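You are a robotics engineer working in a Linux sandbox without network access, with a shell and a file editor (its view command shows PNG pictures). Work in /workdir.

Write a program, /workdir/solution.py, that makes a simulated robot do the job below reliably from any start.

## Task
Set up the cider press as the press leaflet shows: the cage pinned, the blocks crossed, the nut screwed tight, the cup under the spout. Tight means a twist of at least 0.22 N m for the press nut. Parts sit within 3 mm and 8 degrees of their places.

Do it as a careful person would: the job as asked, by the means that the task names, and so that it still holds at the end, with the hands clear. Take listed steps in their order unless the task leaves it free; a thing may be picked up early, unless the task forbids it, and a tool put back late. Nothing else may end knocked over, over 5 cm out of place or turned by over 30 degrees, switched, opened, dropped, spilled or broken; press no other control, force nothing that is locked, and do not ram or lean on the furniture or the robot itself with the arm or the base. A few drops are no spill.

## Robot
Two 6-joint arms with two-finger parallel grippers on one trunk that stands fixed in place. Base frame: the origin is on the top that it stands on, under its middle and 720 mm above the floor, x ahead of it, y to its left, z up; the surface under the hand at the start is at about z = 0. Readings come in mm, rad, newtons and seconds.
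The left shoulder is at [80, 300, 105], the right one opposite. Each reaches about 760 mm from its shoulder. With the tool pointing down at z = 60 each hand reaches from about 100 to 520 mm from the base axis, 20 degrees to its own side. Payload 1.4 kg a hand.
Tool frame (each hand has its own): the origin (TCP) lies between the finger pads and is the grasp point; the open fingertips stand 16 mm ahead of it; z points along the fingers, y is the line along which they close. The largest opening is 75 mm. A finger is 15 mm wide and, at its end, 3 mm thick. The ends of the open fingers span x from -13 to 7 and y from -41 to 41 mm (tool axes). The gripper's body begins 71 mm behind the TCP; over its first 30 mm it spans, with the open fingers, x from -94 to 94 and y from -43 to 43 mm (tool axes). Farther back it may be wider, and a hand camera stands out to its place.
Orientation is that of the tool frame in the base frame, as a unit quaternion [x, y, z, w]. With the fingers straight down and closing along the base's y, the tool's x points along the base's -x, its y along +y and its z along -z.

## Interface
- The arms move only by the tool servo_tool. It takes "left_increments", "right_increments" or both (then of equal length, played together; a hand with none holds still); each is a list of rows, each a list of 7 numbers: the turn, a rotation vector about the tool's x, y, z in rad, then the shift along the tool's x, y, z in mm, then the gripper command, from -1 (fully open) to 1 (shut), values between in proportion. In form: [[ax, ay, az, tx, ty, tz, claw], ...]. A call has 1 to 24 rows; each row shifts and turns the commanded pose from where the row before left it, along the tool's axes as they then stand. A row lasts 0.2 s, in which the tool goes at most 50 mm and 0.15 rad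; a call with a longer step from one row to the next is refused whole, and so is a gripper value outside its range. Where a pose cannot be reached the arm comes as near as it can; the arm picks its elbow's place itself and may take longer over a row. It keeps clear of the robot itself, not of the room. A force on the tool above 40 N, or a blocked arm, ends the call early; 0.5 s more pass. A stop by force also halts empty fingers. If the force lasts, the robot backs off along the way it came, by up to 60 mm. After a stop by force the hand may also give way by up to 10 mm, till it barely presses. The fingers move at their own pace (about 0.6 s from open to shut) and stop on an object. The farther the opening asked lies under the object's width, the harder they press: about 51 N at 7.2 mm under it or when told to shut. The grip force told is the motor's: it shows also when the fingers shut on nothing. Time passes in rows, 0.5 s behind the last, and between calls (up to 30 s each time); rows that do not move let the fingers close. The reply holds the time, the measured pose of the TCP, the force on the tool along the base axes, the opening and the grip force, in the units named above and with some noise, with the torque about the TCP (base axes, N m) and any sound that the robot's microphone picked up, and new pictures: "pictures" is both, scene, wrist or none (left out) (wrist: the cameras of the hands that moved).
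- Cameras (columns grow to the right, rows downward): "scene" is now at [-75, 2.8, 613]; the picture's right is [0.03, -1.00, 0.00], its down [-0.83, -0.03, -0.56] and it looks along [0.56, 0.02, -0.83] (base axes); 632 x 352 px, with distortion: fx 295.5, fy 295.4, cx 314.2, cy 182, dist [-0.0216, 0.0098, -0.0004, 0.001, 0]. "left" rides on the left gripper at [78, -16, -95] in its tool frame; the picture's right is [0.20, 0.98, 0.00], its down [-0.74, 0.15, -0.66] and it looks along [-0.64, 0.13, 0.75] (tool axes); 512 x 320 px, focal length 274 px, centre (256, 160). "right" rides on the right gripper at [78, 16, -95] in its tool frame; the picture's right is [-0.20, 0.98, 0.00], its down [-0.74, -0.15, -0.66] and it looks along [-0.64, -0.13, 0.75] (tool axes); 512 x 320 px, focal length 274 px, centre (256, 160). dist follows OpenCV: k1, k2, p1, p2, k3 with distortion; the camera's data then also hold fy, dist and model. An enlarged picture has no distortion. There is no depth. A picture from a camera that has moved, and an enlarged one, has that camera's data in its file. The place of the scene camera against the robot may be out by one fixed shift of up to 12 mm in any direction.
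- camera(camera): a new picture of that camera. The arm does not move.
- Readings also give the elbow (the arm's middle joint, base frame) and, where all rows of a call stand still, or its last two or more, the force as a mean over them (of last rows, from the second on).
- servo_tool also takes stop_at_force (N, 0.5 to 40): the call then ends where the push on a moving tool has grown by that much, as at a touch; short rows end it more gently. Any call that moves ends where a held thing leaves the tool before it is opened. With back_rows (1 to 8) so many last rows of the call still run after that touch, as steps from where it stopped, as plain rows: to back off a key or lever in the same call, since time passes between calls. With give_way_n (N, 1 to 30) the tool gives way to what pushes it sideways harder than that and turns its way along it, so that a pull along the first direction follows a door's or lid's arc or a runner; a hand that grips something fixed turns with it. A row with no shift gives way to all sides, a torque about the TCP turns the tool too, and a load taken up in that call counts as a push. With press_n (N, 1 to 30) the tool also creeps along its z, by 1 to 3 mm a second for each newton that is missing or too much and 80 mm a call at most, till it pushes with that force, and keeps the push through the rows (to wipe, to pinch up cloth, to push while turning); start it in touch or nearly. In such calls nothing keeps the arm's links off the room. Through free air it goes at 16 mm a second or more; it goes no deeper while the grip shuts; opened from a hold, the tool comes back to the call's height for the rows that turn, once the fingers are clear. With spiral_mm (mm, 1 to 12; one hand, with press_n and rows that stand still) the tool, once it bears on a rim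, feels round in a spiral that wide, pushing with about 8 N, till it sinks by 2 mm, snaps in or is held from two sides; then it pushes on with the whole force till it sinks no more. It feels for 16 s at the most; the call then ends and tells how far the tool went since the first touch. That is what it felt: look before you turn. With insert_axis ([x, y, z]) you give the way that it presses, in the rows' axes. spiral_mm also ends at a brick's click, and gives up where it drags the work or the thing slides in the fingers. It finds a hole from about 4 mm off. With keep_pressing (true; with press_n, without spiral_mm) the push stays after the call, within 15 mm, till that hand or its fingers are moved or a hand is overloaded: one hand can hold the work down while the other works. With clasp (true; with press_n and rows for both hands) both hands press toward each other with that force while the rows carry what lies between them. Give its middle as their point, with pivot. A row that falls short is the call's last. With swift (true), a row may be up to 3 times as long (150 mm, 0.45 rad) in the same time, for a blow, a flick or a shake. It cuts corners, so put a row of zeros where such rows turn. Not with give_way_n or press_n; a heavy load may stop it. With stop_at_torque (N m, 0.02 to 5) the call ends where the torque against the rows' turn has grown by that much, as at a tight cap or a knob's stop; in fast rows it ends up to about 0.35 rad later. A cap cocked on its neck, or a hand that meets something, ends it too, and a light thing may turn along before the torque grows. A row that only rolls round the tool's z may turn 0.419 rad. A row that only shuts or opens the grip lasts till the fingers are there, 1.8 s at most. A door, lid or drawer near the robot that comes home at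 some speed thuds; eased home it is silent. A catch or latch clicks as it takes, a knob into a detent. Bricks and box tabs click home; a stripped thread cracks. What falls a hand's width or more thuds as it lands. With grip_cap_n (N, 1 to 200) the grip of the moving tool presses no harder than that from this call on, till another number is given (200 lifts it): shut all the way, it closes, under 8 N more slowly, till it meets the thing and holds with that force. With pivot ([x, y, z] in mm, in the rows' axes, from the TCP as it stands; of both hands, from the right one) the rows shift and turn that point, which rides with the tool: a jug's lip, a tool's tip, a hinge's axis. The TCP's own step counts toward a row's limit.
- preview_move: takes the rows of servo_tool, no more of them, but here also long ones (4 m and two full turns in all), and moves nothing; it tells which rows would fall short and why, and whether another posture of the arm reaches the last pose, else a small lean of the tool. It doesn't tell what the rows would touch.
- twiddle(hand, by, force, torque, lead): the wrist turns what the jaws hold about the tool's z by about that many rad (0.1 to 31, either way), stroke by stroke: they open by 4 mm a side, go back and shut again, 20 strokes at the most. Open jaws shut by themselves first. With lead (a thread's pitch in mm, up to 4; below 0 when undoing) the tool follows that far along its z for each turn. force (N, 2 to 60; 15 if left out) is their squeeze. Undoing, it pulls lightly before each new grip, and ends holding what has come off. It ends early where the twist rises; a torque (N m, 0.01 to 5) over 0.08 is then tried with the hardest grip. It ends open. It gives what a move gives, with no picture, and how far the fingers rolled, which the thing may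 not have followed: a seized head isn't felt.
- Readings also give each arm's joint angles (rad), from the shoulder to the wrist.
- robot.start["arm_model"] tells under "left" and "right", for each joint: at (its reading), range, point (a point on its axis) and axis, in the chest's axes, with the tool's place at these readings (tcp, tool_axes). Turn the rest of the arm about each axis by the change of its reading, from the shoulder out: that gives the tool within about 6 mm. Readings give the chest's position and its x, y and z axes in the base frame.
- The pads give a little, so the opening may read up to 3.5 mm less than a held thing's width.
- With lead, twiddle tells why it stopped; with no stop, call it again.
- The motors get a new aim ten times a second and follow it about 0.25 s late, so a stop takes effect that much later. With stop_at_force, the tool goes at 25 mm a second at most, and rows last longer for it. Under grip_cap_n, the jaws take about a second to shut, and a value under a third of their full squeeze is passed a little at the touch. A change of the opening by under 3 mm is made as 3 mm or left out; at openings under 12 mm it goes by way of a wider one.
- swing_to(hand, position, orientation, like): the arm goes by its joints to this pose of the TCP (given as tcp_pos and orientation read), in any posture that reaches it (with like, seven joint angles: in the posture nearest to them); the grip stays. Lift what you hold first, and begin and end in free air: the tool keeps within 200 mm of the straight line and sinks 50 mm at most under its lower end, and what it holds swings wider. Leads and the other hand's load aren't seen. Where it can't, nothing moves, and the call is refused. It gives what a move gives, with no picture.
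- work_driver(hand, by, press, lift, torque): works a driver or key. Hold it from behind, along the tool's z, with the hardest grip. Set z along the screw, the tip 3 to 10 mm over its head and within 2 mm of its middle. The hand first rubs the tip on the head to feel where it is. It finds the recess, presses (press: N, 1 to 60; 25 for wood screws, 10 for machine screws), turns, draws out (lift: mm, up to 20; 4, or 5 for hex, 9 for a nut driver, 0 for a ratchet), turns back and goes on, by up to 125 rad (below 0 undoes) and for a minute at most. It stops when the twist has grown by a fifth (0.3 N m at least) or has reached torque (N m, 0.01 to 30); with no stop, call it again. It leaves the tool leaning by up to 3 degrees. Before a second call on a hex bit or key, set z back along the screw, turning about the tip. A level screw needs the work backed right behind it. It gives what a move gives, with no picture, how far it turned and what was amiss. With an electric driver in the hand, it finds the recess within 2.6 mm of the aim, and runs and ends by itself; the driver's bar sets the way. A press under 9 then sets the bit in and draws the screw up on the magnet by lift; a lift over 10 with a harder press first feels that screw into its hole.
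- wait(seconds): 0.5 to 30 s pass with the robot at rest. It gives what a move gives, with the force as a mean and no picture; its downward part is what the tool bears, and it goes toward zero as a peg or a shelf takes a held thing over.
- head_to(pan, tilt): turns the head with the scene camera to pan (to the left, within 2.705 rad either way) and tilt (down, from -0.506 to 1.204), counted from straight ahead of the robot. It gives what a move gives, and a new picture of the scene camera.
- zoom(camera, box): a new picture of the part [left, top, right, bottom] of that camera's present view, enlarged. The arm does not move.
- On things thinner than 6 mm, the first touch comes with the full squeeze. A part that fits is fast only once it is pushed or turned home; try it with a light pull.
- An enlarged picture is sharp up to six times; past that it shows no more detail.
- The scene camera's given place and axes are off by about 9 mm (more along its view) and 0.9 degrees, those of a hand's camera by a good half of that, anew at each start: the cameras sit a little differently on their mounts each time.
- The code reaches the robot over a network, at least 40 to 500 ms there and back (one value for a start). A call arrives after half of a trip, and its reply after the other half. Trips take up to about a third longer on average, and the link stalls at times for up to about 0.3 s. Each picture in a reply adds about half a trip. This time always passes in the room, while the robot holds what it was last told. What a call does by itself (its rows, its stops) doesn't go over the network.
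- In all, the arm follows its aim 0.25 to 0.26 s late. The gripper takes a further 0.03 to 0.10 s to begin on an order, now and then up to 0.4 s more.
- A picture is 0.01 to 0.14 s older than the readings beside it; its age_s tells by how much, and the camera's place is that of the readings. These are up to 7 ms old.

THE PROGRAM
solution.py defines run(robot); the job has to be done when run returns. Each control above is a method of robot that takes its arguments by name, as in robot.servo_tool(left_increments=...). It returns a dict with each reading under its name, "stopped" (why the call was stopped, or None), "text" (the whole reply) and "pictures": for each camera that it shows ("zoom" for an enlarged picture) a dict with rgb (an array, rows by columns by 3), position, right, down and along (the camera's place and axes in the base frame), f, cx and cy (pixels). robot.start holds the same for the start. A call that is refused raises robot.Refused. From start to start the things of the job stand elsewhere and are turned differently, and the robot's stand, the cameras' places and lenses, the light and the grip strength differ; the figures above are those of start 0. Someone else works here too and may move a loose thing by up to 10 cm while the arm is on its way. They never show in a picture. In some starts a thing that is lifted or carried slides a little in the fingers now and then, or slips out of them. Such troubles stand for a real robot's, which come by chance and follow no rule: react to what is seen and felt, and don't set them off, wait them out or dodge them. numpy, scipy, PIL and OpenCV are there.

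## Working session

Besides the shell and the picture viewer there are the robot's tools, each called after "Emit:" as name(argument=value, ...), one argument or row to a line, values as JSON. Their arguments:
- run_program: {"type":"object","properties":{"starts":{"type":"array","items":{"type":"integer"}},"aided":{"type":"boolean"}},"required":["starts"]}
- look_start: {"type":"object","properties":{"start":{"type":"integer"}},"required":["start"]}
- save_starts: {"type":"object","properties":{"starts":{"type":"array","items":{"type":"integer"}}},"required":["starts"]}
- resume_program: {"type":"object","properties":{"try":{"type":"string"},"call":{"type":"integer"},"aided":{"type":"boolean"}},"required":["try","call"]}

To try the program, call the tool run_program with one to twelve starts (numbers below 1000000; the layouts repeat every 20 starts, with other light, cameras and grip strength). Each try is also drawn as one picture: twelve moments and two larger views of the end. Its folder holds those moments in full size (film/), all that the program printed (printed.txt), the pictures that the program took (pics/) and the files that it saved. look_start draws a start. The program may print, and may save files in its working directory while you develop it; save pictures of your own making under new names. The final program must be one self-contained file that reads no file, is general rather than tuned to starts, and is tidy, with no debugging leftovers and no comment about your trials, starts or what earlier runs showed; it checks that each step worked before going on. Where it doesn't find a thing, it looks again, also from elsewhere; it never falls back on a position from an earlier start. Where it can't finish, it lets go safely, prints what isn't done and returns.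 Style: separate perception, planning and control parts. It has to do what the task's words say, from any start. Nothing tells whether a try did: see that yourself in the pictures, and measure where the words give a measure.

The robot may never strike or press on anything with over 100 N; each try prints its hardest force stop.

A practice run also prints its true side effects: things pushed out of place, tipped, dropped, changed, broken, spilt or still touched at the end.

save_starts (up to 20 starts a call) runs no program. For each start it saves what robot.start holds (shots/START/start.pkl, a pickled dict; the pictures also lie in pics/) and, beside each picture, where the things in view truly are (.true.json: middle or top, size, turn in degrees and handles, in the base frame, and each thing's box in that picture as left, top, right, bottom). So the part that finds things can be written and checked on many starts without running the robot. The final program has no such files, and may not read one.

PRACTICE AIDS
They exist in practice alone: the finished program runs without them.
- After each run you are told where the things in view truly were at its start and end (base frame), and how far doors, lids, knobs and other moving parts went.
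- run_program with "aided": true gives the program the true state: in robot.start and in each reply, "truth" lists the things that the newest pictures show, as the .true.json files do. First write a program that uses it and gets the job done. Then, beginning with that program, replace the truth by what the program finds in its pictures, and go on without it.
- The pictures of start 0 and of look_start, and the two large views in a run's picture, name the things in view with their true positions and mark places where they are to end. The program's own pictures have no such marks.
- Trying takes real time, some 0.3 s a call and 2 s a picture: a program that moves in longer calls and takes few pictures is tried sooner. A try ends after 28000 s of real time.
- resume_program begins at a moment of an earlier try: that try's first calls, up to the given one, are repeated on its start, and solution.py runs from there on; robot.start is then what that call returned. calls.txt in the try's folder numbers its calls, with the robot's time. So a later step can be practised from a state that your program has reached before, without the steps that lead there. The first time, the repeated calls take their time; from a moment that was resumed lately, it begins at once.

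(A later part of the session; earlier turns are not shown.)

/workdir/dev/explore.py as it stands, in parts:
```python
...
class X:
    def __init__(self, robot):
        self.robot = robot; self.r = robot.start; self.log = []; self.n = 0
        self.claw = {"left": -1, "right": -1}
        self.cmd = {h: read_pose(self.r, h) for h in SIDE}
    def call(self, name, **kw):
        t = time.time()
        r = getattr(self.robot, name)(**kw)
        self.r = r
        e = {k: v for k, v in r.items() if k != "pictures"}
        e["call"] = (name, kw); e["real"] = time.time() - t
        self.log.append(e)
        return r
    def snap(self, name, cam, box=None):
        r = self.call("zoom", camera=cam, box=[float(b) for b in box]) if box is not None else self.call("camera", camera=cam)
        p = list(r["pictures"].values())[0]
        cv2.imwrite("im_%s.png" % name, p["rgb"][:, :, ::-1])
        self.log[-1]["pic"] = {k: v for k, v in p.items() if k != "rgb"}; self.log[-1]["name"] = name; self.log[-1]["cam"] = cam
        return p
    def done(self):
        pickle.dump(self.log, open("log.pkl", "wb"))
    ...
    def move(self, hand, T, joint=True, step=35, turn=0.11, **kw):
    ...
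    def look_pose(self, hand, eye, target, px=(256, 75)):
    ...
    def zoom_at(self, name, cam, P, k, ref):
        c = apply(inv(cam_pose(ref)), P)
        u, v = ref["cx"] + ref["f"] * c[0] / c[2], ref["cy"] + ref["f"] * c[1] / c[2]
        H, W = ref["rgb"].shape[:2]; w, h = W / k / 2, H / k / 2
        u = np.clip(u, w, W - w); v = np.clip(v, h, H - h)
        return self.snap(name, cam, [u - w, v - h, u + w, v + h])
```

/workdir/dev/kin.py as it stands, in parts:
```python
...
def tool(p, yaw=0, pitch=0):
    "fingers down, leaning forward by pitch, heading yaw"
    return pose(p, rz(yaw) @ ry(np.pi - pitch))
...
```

Emit:
run_program(
  starts=[7],
  aided=true,
)

```text
start 7: the program crashed; ended at 16 s after 25 calls; force stops 0; side effects: none; picture: runs/004_start7/film.png
truly, at the start (base frame, mm): low-eyed cage half middle [310.0, 436.0, 49.0], turned -50.0 degrees; high-eyed cage half middle [364.0, 254.0, 53.0], turned -85.0 degrees; locking pin middle [257.0, 149.0, 45.0], turned -85.0 degrees; half-moon lid middle [297.0, -462.0, 26.0], turned -90.0 degrees; locking pin middle [312.0, 153.0, 45.0], turned -85.0 degrees; half-moon lid middle [392.0, -462.0, 26.0], turned -90.0 degrees; pressing block middle [127.0, -427.0, 11.0], turned -134.0 degrees; pressing block middle [209.0, -304.0, 20.0], turned -28.0 degrees; pressing block middle [345.0, -321.0, 21.0], turned -90.0 degrees; pressing block middle [397.0, -321.0, 21.0], turned -90.0 degrees; thrust plate middle [543.0, -104.0, 6.0], turned -79.0 degrees; thrust washer middle [270.0, -10.0, 5.0], turned 45.0 degrees; tasting cup middle [451.0, 7.0, 19.0], turned -98.0 degrees; press nut middle [471.0, -456.0, 23.0], turned -90.0 degrees; cage board middle [343.0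, 266.0, 22.0], turned -85.0 degrees; block board middle [356.0, -406.0, 9.0], turned -90.0 degrees
truly, at the end (base frame, mm): low-eyed cage half middle [310.0, 436.0, 49.0], turned -50.0 degrees; high-eyed cage half middle [364.0, 254.0, 53.0], turned -85.0 degrees; locking pin middle [257.0, 149.0, 45.0], turned -85.0 degrees; half-moon lid middle [297.0, -462.0, 26.0], turned -90.0 degrees; locking pin middle [312.0, 153.0, 45.0], turned -85.0 degrees; half-moon lid middle [392.0, -462.0, 26.0], turned -90.0 degrees; pressing block middle [127.0, -427.0, 11.0], turned -134.0 degrees; pressing block middle [209.0, -304.0, 20.0], turned -28.0 degrees; pressing block middle [345.0, -321.0, 21.0], turned -90.0 degrees; pressing block middle [397.0, -321.0, 21.0], turned -90.0 degrees; thrust plate middle [543.0, -104.0, 6.0], turned -79.0 degrees; thrust washer middle [270.0, -10.0, 5.0], turned 45.0 degrees; tasting cup middle [451.0, 7.0, 19.0], turned -98.0 degrees; press nut middle [471.0, -456.0, 23.0], turned -90.0 degrees; cage board middle [343.0, 266.0, 22.0], turned -85.0 degrees; press leaflet middle [601.0, -433.0, 133.0], turned -91.0 degrees
right to [ 200. -500.  220.] err [ 0.4  1.2 -2. ] [-0.018  0.673 -0.146] F [0.4, -1.7, -0.2] 11
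[200.5, -498.8, 217.9] [1.3, -1.4, -0.4] 3.9
[200.5, -498.8, 218.0] [-1.5, -1.0, -0.1] 4.9
[200.5, -498.8, 218.0] [-0.5, -1.1, -0.8] 5.9
[200.7, -498.2, 218.7] [-0.1, -1.3, 0.0] 6.8
[200.0, -498.2, 219.1] [0.5, -2.2, 1.4] 7.6
[199.9, -497.6, 218.6] [-0.1, -2.6, 3.1] 8.4
[199.0, -496.2, 218.1] [0.0, -3.1, 4.6] 9.3
clock: 9.3
left_tcp_pos: [397.7, 295.8, 108.3]
left_orientation: [0.001, 1.0, -0.004, -0.009]
left_ft_force: [0.4, -0.1, -0.5]
left_wrist_torque: [0.0, -0.02, 0.02]
left_finger_gap: 75.0
left_grip_force: 0.0
left_joint angles: [0.007, 0.445, 0.0, 1.347, 1.367, 1.562, 0.005]
left_elbow: [193.8, 299.0, 343.1]
right_tcp_pos: [199.0, -496.2, 218.1]
right_orientation: [0.464, 0.852, -0.117, 0.214]
right_ft_force: [0.0, -3.1, 4.6]
right_wrist_torque: [0.05, 0.02, 0.09]
right_finger_gap: 75.0
right_grip_force: 0.0
right_joint angles: [-0.946, -0.337, 0.0, 1.756, 1.23, 1.597, 0.045]
right_elbow: [21.1, -244.9, 354.0]
right joints allow a turn about the tool's z of: [2.094, -2.269]
chest position: [0.0, 0.1, 105.1]
chest axes: [[1.0, 0.0, 0.0], [0.0, 1.0, 0.0], [0.0, 0.0, 1.0]]
head pan, tilt: [0.108, 1.021]
right to [ 457.451 -386.673  210.512] err [-0.651 -2.627  1.488] [0.713 0.246 0.426] F [3.6, -1.6, 2.0] 12
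69.83083581924438 [('servo_tool', 9.9), ('servo_tool', 3.8), ('servo_tool', 4.1), ('servo_tool', 3.1), ('servo_tool', 3.8), ('servo_tool', 2.9), ('servo_tool', 2.6), ('servo_tool', 3.4), ('servo_tool', 11.3), ('camera', 2.0), ('zoom', 1.4), ('zoom', 1.8), ('zoom', 1.5), ('zoom', 1.6), ('zoom', 1.6), ('zoom', 1.5), ('zoom', 2.0), ('zoom', 1.2), ('zoom', 1.3), ('zoom', 1.3), ('zoom', 1.6), ('zoom', 1.7), ('zoom', 1.5), ('zoom', 1.3), ('zoom', 1.6)]
Traceback (most recent call last):
  File "solution.py", line 153, in run
    x.move("left", tool([380, 300, 220], 0, 0.5))
    ~~~~~~^^^^^^^^^^^^^^^^^^^^^^^^^^^^^^^^^^^^^^^
  File "solution.py", line 98, in move
    T0 = read_pose(self.r, hand)
  File "solution.py", line 60, in read_pose
    return pose(r[hand + "_tcp_pos"], Rot.from_quat(r[hand + "_orientation"]).as_matrix())
                ~^^^^^^^^^^^^^^^^^^^
KeyError: 'left_tcp_pos'
```

```bash
cd /workdir; cat > dev/mont.py <<'EOF'
import sys,cv2,numpy as np
# usage: mont.py out cols scale rot180 files...
out,cols,sc,r=sys.argv[1],int(sys.argv[2]),float(sys.argv[3]),int(sys.argv[4])
ims=[]
for f in sys.argv[5:]:
    im=cv2.imread(f)
    if r: im=im[::-1,::-1].copy()
    im=cv2.resize(im,None,fx=sc,fy=sc,interpolation=cv2.INTER_CUBIC if sc>1 else cv2.INTER_AREA)
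    cv2.putText(im,f.split('/')[-1][:-4],(3,14),0,0.5,(0,255,0),1)
    ims.append(im)
H=max(i.shape[0] for i in ims);W=max(i.shape[1] for i in ims)
ims=[cv2.copyMakeBorder(i,0,H-i.shape[0],0,W-i.shape[1],0) for i in ims]
while len(ims)%cols: ims.append(np.zeros_like(ims[0]))
cv2.imwrite(out,np.vstack([np.hstack(ims[i:i+cols]) for i in range(0,len(ims),cols)]))
EOF
cd runs/004_start7; python3 ../../dev/mont.py ../../tmp/a.png 4 0.9 1 im_leaf.png im_leaf2[0-4].png im_leaf1[0-4].png im_leaf0[0-4].png
```

```text
(no output)
```

View /workdir/tmp/a.png

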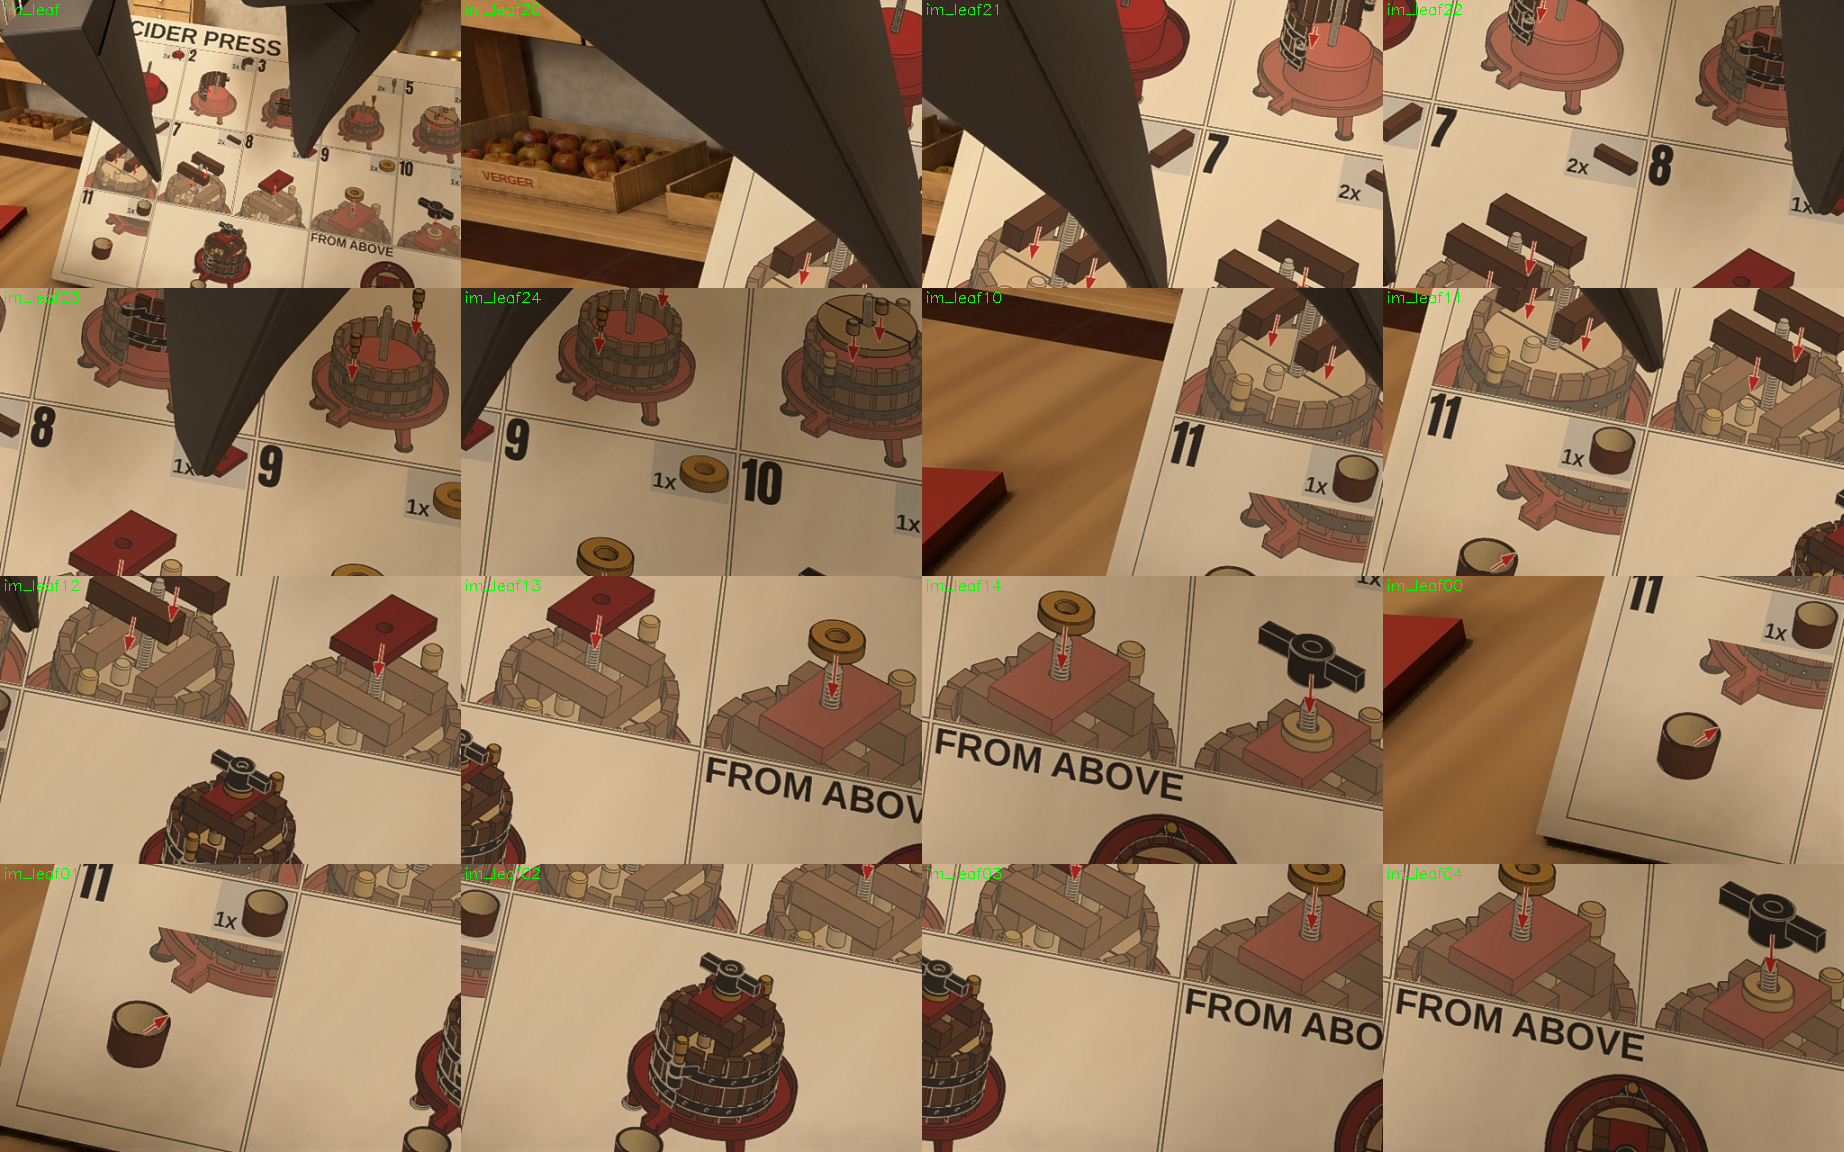

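```bash
cd /workdir; sed -i 's/        self.r = r$/        if "left_tcp_pos" in r and "right_tcp_pos" in r: self.r = r/' dev/explore.py
cat > tmp/main.py <<'EOF'
def run(robot):
    x = X(robot); t0 = time.time(); print("T0", t0)
    truth = robot.start["truth"]; print(type(truth), truth.keys() if isinstance(truth, dict) else truth[:2])
    rp = robot.start["right_tcp_pos"]
    def see(h, name, eye, tgt, zooms, px=(256, 80)):
        T = x.look_pose(h, eye, tgt, px)
        if T is None: print("no pose", name); return
        x.move(h, T)
        p = x.snap(name, h)
        for i, (P, k) in enumerate(zooms): x.zoom_at("%s_%d" % (name, i), h, P, k, p)
    try:
        if rp[0] < 200:   # leaflet
            h = "right"
            x.move(h, tool([200, -500, 220], -1.0, 0.5))
            L = lambda y, z: [552 + z * 0.45, y, z]
            see(h, "la", [400, -500, 190], L(-560, 45), [(L(-560, 45), 3), (L(-560, 45), 5), (L(-430, 45), 3)])
            see(h, "lb", [400, -400, 290], L(-400, 190), [(L(y, 190), 3.5) for y in (-270, -350, -430, -510, -590)] + [(L(y, 120), 3.5) for y in (-270, -350)])
        elif rp[0] < 300:   # press
            x.move("left", tool([380, 300, 220], 0, 0.5))
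            Z = [([280, -155, 180], 4), ([280, -155, 70], 1.6)]
            see("left", "pa", [170, 60, 210], [280, -155, 100], Z + [([175, -155, 40], 4)])
            see("left", "pb", [330, 80, 130], [280, -155, 100], Z + [([175, -155, 40], 4)])
            p = x.call("head_to", pan=-0.3, tilt=1.0)["pictures"]["scene"]
            x.zoom_at("s_press", "scene", [280, -155, 100], 2.5, p)
            x.zoom_at("s_press2", "scene", [200, -155, 40], 6, p)
            x.zoom_at("s_press3", "scene", [280, -155, 160], 6, p)
            x.zoom_at("s_lid", "scene", [320, -435, 20], 5, p)
            x.zoom_at("s_nut", "scene", [447, -443, 23], 6, p)
            x.zoom_at("s_block", "scene", [400, -280, 23], 5, p)
        else:  # cage, start 2
            x.move("left", tool([380, 300, 220], 0, 0.5))
            C = [367, 253, 53]
            see("left", "ca", [260, 290, 290], C, [(C, 1.6), ([280, 275, 60], 4), ([450, 290, 60], 4)])
            see("left", "cb", [190, 260, 200], C, [(C, 1.6), ([280, 275, 60], 4), ([290, 150, 50], 3)])
            see("left", "cc", [330, 60, 200], C, [(C, 1.6), ([280, 275, 60], 4), ([450, 290, 60], 4), ([290, 150, 50], 2)])
            see("left", "cd", [400, 30, 200], [530, 14, 19], [([530, 14, 19], 4)])
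    finally:
        x.done(); print("T1", time.time(), time.time() - t0, x.r["clock"], [(e["call"][0][:4], round(e["real"], 1)) for e in x.log])
EOF
cat dev/kin.py dev/explore.py tmp/main.py > solution.py
```

```text
(no output)
```

Emit:
run_program(
  starts=[7,16,2],
  aided=true,
)

```text
start 7: the program ran to its end; ended at 10 s after 15 calls; force stops 0; side effects: none; picture: runs/005_start7/film.png
truly, at the start (base frame, mm): low-eyed cage half middle [310.0, 436.0, 49.0], turned -50.0 degrees; high-eyed cage half middle [364.0, 254.0, 53.0], turned -85.0 degrees; locking pin middle [257.0, 149.0, 45.0], turned -85.0 degrees; half-moon lid middle [297.0, -462.0, 26.0], turned -90.0 degrees; locking pin middle [312.0, 153.0, 45.0], turned -85.0 degrees; half-moon lid middle [392.0, -462.0, 26.0], turned -90.0 degrees; pressing block middle [127.0, -427.0, 11.0], turned -134.0 degrees; pressing block middle [209.0, -304.0, 20.0], turned -28.0 degrees; pressing block middle [345.0, -321.0, 21.0], turned -90.0 degrees; pressing block middle [397.0, -321.0, 21.0], turned -90.0 degrees; thrust plate middle [543.0, -104.0, 6.0], turned -79.0 degrees; thrust washer middle [270.0, -10.0, 5.0], turned 45.0 degrees; tasting cup middle [451.0, 7.0, 19.0], turned -98.0 degrees; press nut middle [471.0, -456.0, 23.0], turned -90.0 degrees; cage board middle [343.0, 266.0, 22.0], turned -85.0 degrees; block board middle [356.0, -406.0, 9.0], turned -90.0 degrees
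truly, at the end (base frame, mm): low-eyed cage half middle [310.0, 436.0, 49.0], turned -50.0 degrees; high-eyed cage half middle [364.0, 254.0, 53.0], turned -85.0 degrees; locking pin middle [257.0, 149.0, 45.0], turned -85.0 degrees; half-moon lid middle [297.0, -462.0, 26.0], turned -90.0 degrees; locking pin middle [312.0, 153.0, 45.0], turned -85.0 degrees; half-moon lid middle [392.0, -462.0, 26.0], turned -90.0 degrees; pressing block middle [127.0, -427.0, 11.0], turned -134.0 degrees; pressing block middle [209.0, -304.0, 20.0], turned -28.0 degrees; pressing block middle [345.0, -321.0, 21.0], turned -90.0 degrees; pressing block middle [397.0, -321.0, 21.0], turned -90.0 degrees; thrust plate middle [543.0, -104.0, 6.0], turned -79.0 degrees; thrust washer middle [270.0, -10.0, 5.0], turned 45.0 degrees; tasting cup middle [451.0, 7.0, 19.0], turned -98.0 degrees; press nut middle [471.0, -456.0, 23.0], turned -90.0 degrees; cage board middle [343.0, 266.0, 22.0], turned -85.0 degrees; press leaflet middle [601.0, -433.0, 133.0], turned -91.0 degrees
T0 1798452223.5230458
<class 'list'> [{'name': 'low-eyed cage half', 'centre': [310.0, 436.0, 49.0], 'size': [84.0, 190.0, 85.0], 'yaw': -50.0, 'tilt': 6, 'foot_top_z': [-5.0, 102.0]}, {'name': 'high-eyed cage half', 'centre': [364.0, 254.0, 53.0], 'size': [84.0, 190.0, 85.0], 'yaw': -85.0, 'tilt': 0, 'foot_top_z': [10.0, 95.0]}]
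right to [ 200. -500.  220.] err [ 0.4  1.2 -2. ] [-0.018  0.673 -0.146] F [0.4, -1.7, -0.2] 11
right to [ 500.403 -550.925  138.127] err [ 0.097 -4.375  4.073] [ 0.603 -1.035  0.061] F [-7.5, 4.8, -4.1] 10
right to [ 520.851 -417.605  268.783] err [-0.251 -0.895 -1.983] [-0.031  0.565  0.208] F [2.3, -1.3, 0.8] 6
T1 1798452271.35806 47.8350145816803 8.1 [('serv', 11.5), ('serv', 9.6), ('came', 2.0), ('zoom', 1.5), ('zoom', 1.4), ('zoom', 1.4), ('serv', 8.0), ('came', 1.5), ('zoom', 1.6), ('zoom', 1.6), ('zoom', 1.6), ('zoom', 1.7), ('zoom', 1.6), ('zoom', 1.3), ('zoom', 1.3)]

start 16: the program ran to its end; ended at 10 s after 18 calls; force stops 0; side effects: none; picture: runs/005_start16/film.png
truly, at the start (base frame, mm): low-eyed cage half middle [290.0, 464.0, 53.0], turned 85.0 degrees; high-eyed cage half middle [346.0, 319.0, 53.0], turned -89.0 degrees; locking pin middle [233.0, 221.0, 45.0], turned -89.0 degrees; half-moon lid middle [274.0, -428.0, 26.0], turned -97.0 degrees; locking pin middle [287.0, 222.0, 45.0], turned -89.0 degrees; half-moon lid middle [368.0, -440.0, 26.0], turned -97.0 degrees; pressing block middle [257.0, -259.0, 21.0], turned -139.0 degrees; pressing block middle [170.0, -382.0, 11.0], turned 86.0 degrees; pressing block middle [338.0, -294.0, 21.0], turned -97.0 degrees; pressing block middle [390.0, -300.0, 21.0], turned -97.0 degrees; thrust plate middle [456.0, -242.0, 16.0], turned -12.0 degrees; thrust washer middle [137.0, 121.0, 5.0], turned -97.0 degrees; tasting cup middle [530.0, 232.0, 19.0], turned 64.0 degrees; press nut middle [447.0, -443.0, 23.0], turned -97.0 degrees; cage board middle [325.0, 332.0, 22.0], turned -89.0 degrees; block board middle [339.0, -380.0, 9.0], turned -97.0 degrees
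truly, at the end (base frame, mm): low-eyed cage half middle [290.0, 464.0, 53.0], turned 85.0 degrees; high-eyed cage half middle [346.0, 319.0, 53.0], turned -89.0 degrees; locking pin middle [233.0, 221.0, 45.0], turned -89.0 degrees; half-moon lid middle [274.0, -428.0, 26.0], turned -97.0 degrees; locking pin middle [287.0, 222.0, 45.0], turned -89.0 degrees; half-moon lid middle [368.0, -440.0, 26.0], turned -97.0 degrees; pressing block middle [257.0, -259.0, 21.0], turned -139.0 degrees; pressing block middle [170.0, -382.0, 11.0], turned 86.0 degrees; pressing block middle [338.0, -294.0, 21.0], turned -97.0 degrees; pressing block middle [390.0, -300.0, 21.0], turned -97.0 degrees; thrust plate middle [456.0, -242.0, 16.0], turned -12.0 degrees; thrust washer middle [137.0, 121.0, 5.0], turned -97.0 degrees; tasting cup middle [530.0, 232.0, 19.0], turned 64.0 degrees; press nut middle [447.0, -443.0, 23.0], turned -97.0 degrees; cider press middle [280.0, -105.0, 104.0], turned -90.0 degrees; block board middle [339.0, -380.0, 9.0], turned -97.0 degrees
T0 1798452222.405149
<class 'list'> [{'name': 'low-eyed cage half', 'centre': [290.0, 464.0, 53.0], 'size': [84.0, 190.0, 85.0], 'yaw': 85.0, 'tilt': 0, 'foot_top_z': [10.0, 95.0]}, {'name': 'high-eyed cage half', 'centre': [346.0, 319.0, 53.0], 'size': [84.0, 190.0, 85.0], 'yaw': -89.0, 'tilt': 0, 'foot_top_z': [10.0, 95.0]}]
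left to [380. 300. 220.] err [-1.2 -1.   0.5] [ 0.222  0.27  -0.057] F [2.7, -0.2, 2.3] 5
left to [228.814 -47.236 189.843] err [ 2.786  1.836 -3.243] [-0.528  0.216 -0.249] F [0.4, 2.4, -1.6] 13
left to [297.111 -38.358 146.574] err [-1.211 -1.442  3.826] [ 0.164 -0.132  0.297] F [-1.2, -0.7, 2.8] 9
T1 1798452278.1922302 55.78708219528198 9.6 [('serv', 6.3), ('serv', 12.0), ('came', 1.5), ('zoom', 1.4), ('zoom', 1.1), ('zoom', 1.4), ('serv', 11.0), ('came', 1.4), ('zoom', 1.5), ('zoom', 1.5), ('zoom', 1.2), ('head', 7.0), ('zoom', 1.3), ('zoom', 1.6), ('zoom', 1.4), ('zoom', 1.3), ('zoom', 1.3), ('zoom', 1.3)]

start 2: the program ran to its end; ended at 15 s after 14 calls; force stops 0; side effects: none; picture: runs/005_start2/film.png
truly, at the start (base frame, mm): low-eyed cage half middle [408.0, 371.0, 53.0], turned 91.0 degrees; high-eyed cage half middle [367.0, 253.0, 53.0], turned -85.0 degrees; locking pin middle [260.0, 148.0, 45.0], turned -85.0 degrees; half-moon lid middle [249.0, -528.0, 26.0], turned -153.0 degrees; locking pin middle [315.0, 152.0, 45.0], turned -85.0 degrees; half-moon lid middle [386.0, -469.0, 26.0], turned -88.0 degrees; pressing block middle [230.0, -334.0, 21.0], turned -88.0 degrees; pressing block middle [463.0, -170.0, 11.0], turned 80.0 degrees; pressing block middle [334.0, -330.0, 21.0], turned -88.0 degrees; pressing block middle [386.0, -328.0, 21.0], turned -88.0 degrees; thrust plate middle [569.0, -169.0, 6.0], turned -74.0 degrees; thrust washer middle [254.0, 371.0, 15.0], turned -173.0 degrees; tasting cup middle [530.0, 14.0, 19.0], turned -16.0 degrees; press nut middle [465.0, -460.0, 23.0], turned -88.0 degrees; cage board middle [346.0, 265.0, 22.0], turned -85.0 degrees; block board middle [348.0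, -415.0, 9.0], turned -88.0 degrees
truly, at the end (base frame, mm): high-eyed cage half middle [367.0, 253.0, 53.0], turned -85.0 degrees; locking pin middle [260.0, 148.0, 45.0], turned -85.0 degrees; half-moon lid middle [249.0, -528.0, 26.0], turned -153.0 degrees; locking pin middle [315.0, 152.0, 45.0], turned -85.0 degrees; half-moon lid middle [386.0, -469.0, 26.0], turned -88.0 degrees; pressing block middle [230.0, -334.0, 21.0], turned -88.0 degrees; pressing block middle [463.0, -170.0, 11.0], turned 80.0 degrees; pressing block middle [334.0, -330.0, 21.0], turned -88.0 degrees; pressing block middle [386.0, -328.0, 21.0], turned -88.0 degrees; thrust plate middle [569.0, -169.0, 6.0], turned -74.0 degrees; tasting cup middle [530.0, 14.0, 19.0], turned -16.0 degrees; press nut middle [465.0, -460.0, 23.0], turned -88.0 degrees; block board middle [348.0, -415.0, 9.0], turned -88.0 degrees; cider press middle [280.0, -155.0, 104.0], turned -90.0 degrees; press leaflet middle [597.0, -439.0, 133.0], turned -90.0 degrees; cage board middle [346.0, 265.0, 22.0], turned -85.0 degrees
T0 1798452214.3769085
<class 'list'> [{'name': 'low-eyed cage half', 'centre': [408.0, 371.0, 53.0], 'size': [84.0, 190.0, 85.0], 'yaw': 91.0, 'tilt': 0, 'foot_top_z': [10.0, 95.0]}, {'name': 'high-eyed cage half', 'centre': [367.0, 253.0, 53.0], 'size': [84.0, 190.0, 85.0], 'yaw': -85.0, 'tilt': 0, 'foot_top_z': [10.0, 95.0]}]
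left to [380. 300. 220.] err [-0.4 -0.6  0.7] [ 0.111  0.27  -0.028] F [-4.5, -0.1, -4.1] 5
left to [327.233 299.547 186.3  ] err [ 0.767  1.253 -0.8  ] [-0.21  -0.814  0.8  ] F [1.3, 1.4, 0.6] 10
left to [302.754 258.573 148.528] err [-0.654 -1.073  1.172] [ 0.889  0.676 -0.941] F [2.4, -0.7, 2.2] 10
no pose cc
left to [492.487  39.086 117.972] err [ 0.413  3.714 -0.472] [-0.492 -0.745  0.046] F [-10.5, 5.8, -4.3] 9
T1 1798452282.326259 67.94935083389282 13.7 [('serv', 8.7), ('serv', 10.9), ('came', 2.0), ('zoom', 2.5), ('zoom', 2.6), ('zoom', 2.1), ('serv', 11.8), ('came', 2.2), ('zoom', 2.8), ('zoom', 2.4), ('zoom', 2.5), ('serv', 12.5), ('came', 2.0), ('zoom', 2.7)]
```

```bash
cd /workdir/runs; python3 ../dev/mont.py ../tmp/a.png 3 1.2 1 005_start7/im_la_[012].png 005_start7/im_lb_[0-6].png 005_start7/im_la.png 005_start7/im_lb.png;  python3 ../dev/mont.py ../tmp/b.png 3 1.2 1 005_start16/im_p*.png; python3 ../dev/mont.py ../tmp/c.png 3 1 0 005_start16/im_s_*.png; python3 ../dev/mont.py ../tmp/d.png 3 1.2 1 005_start2/im_*.png
```

```text
(no output)
```

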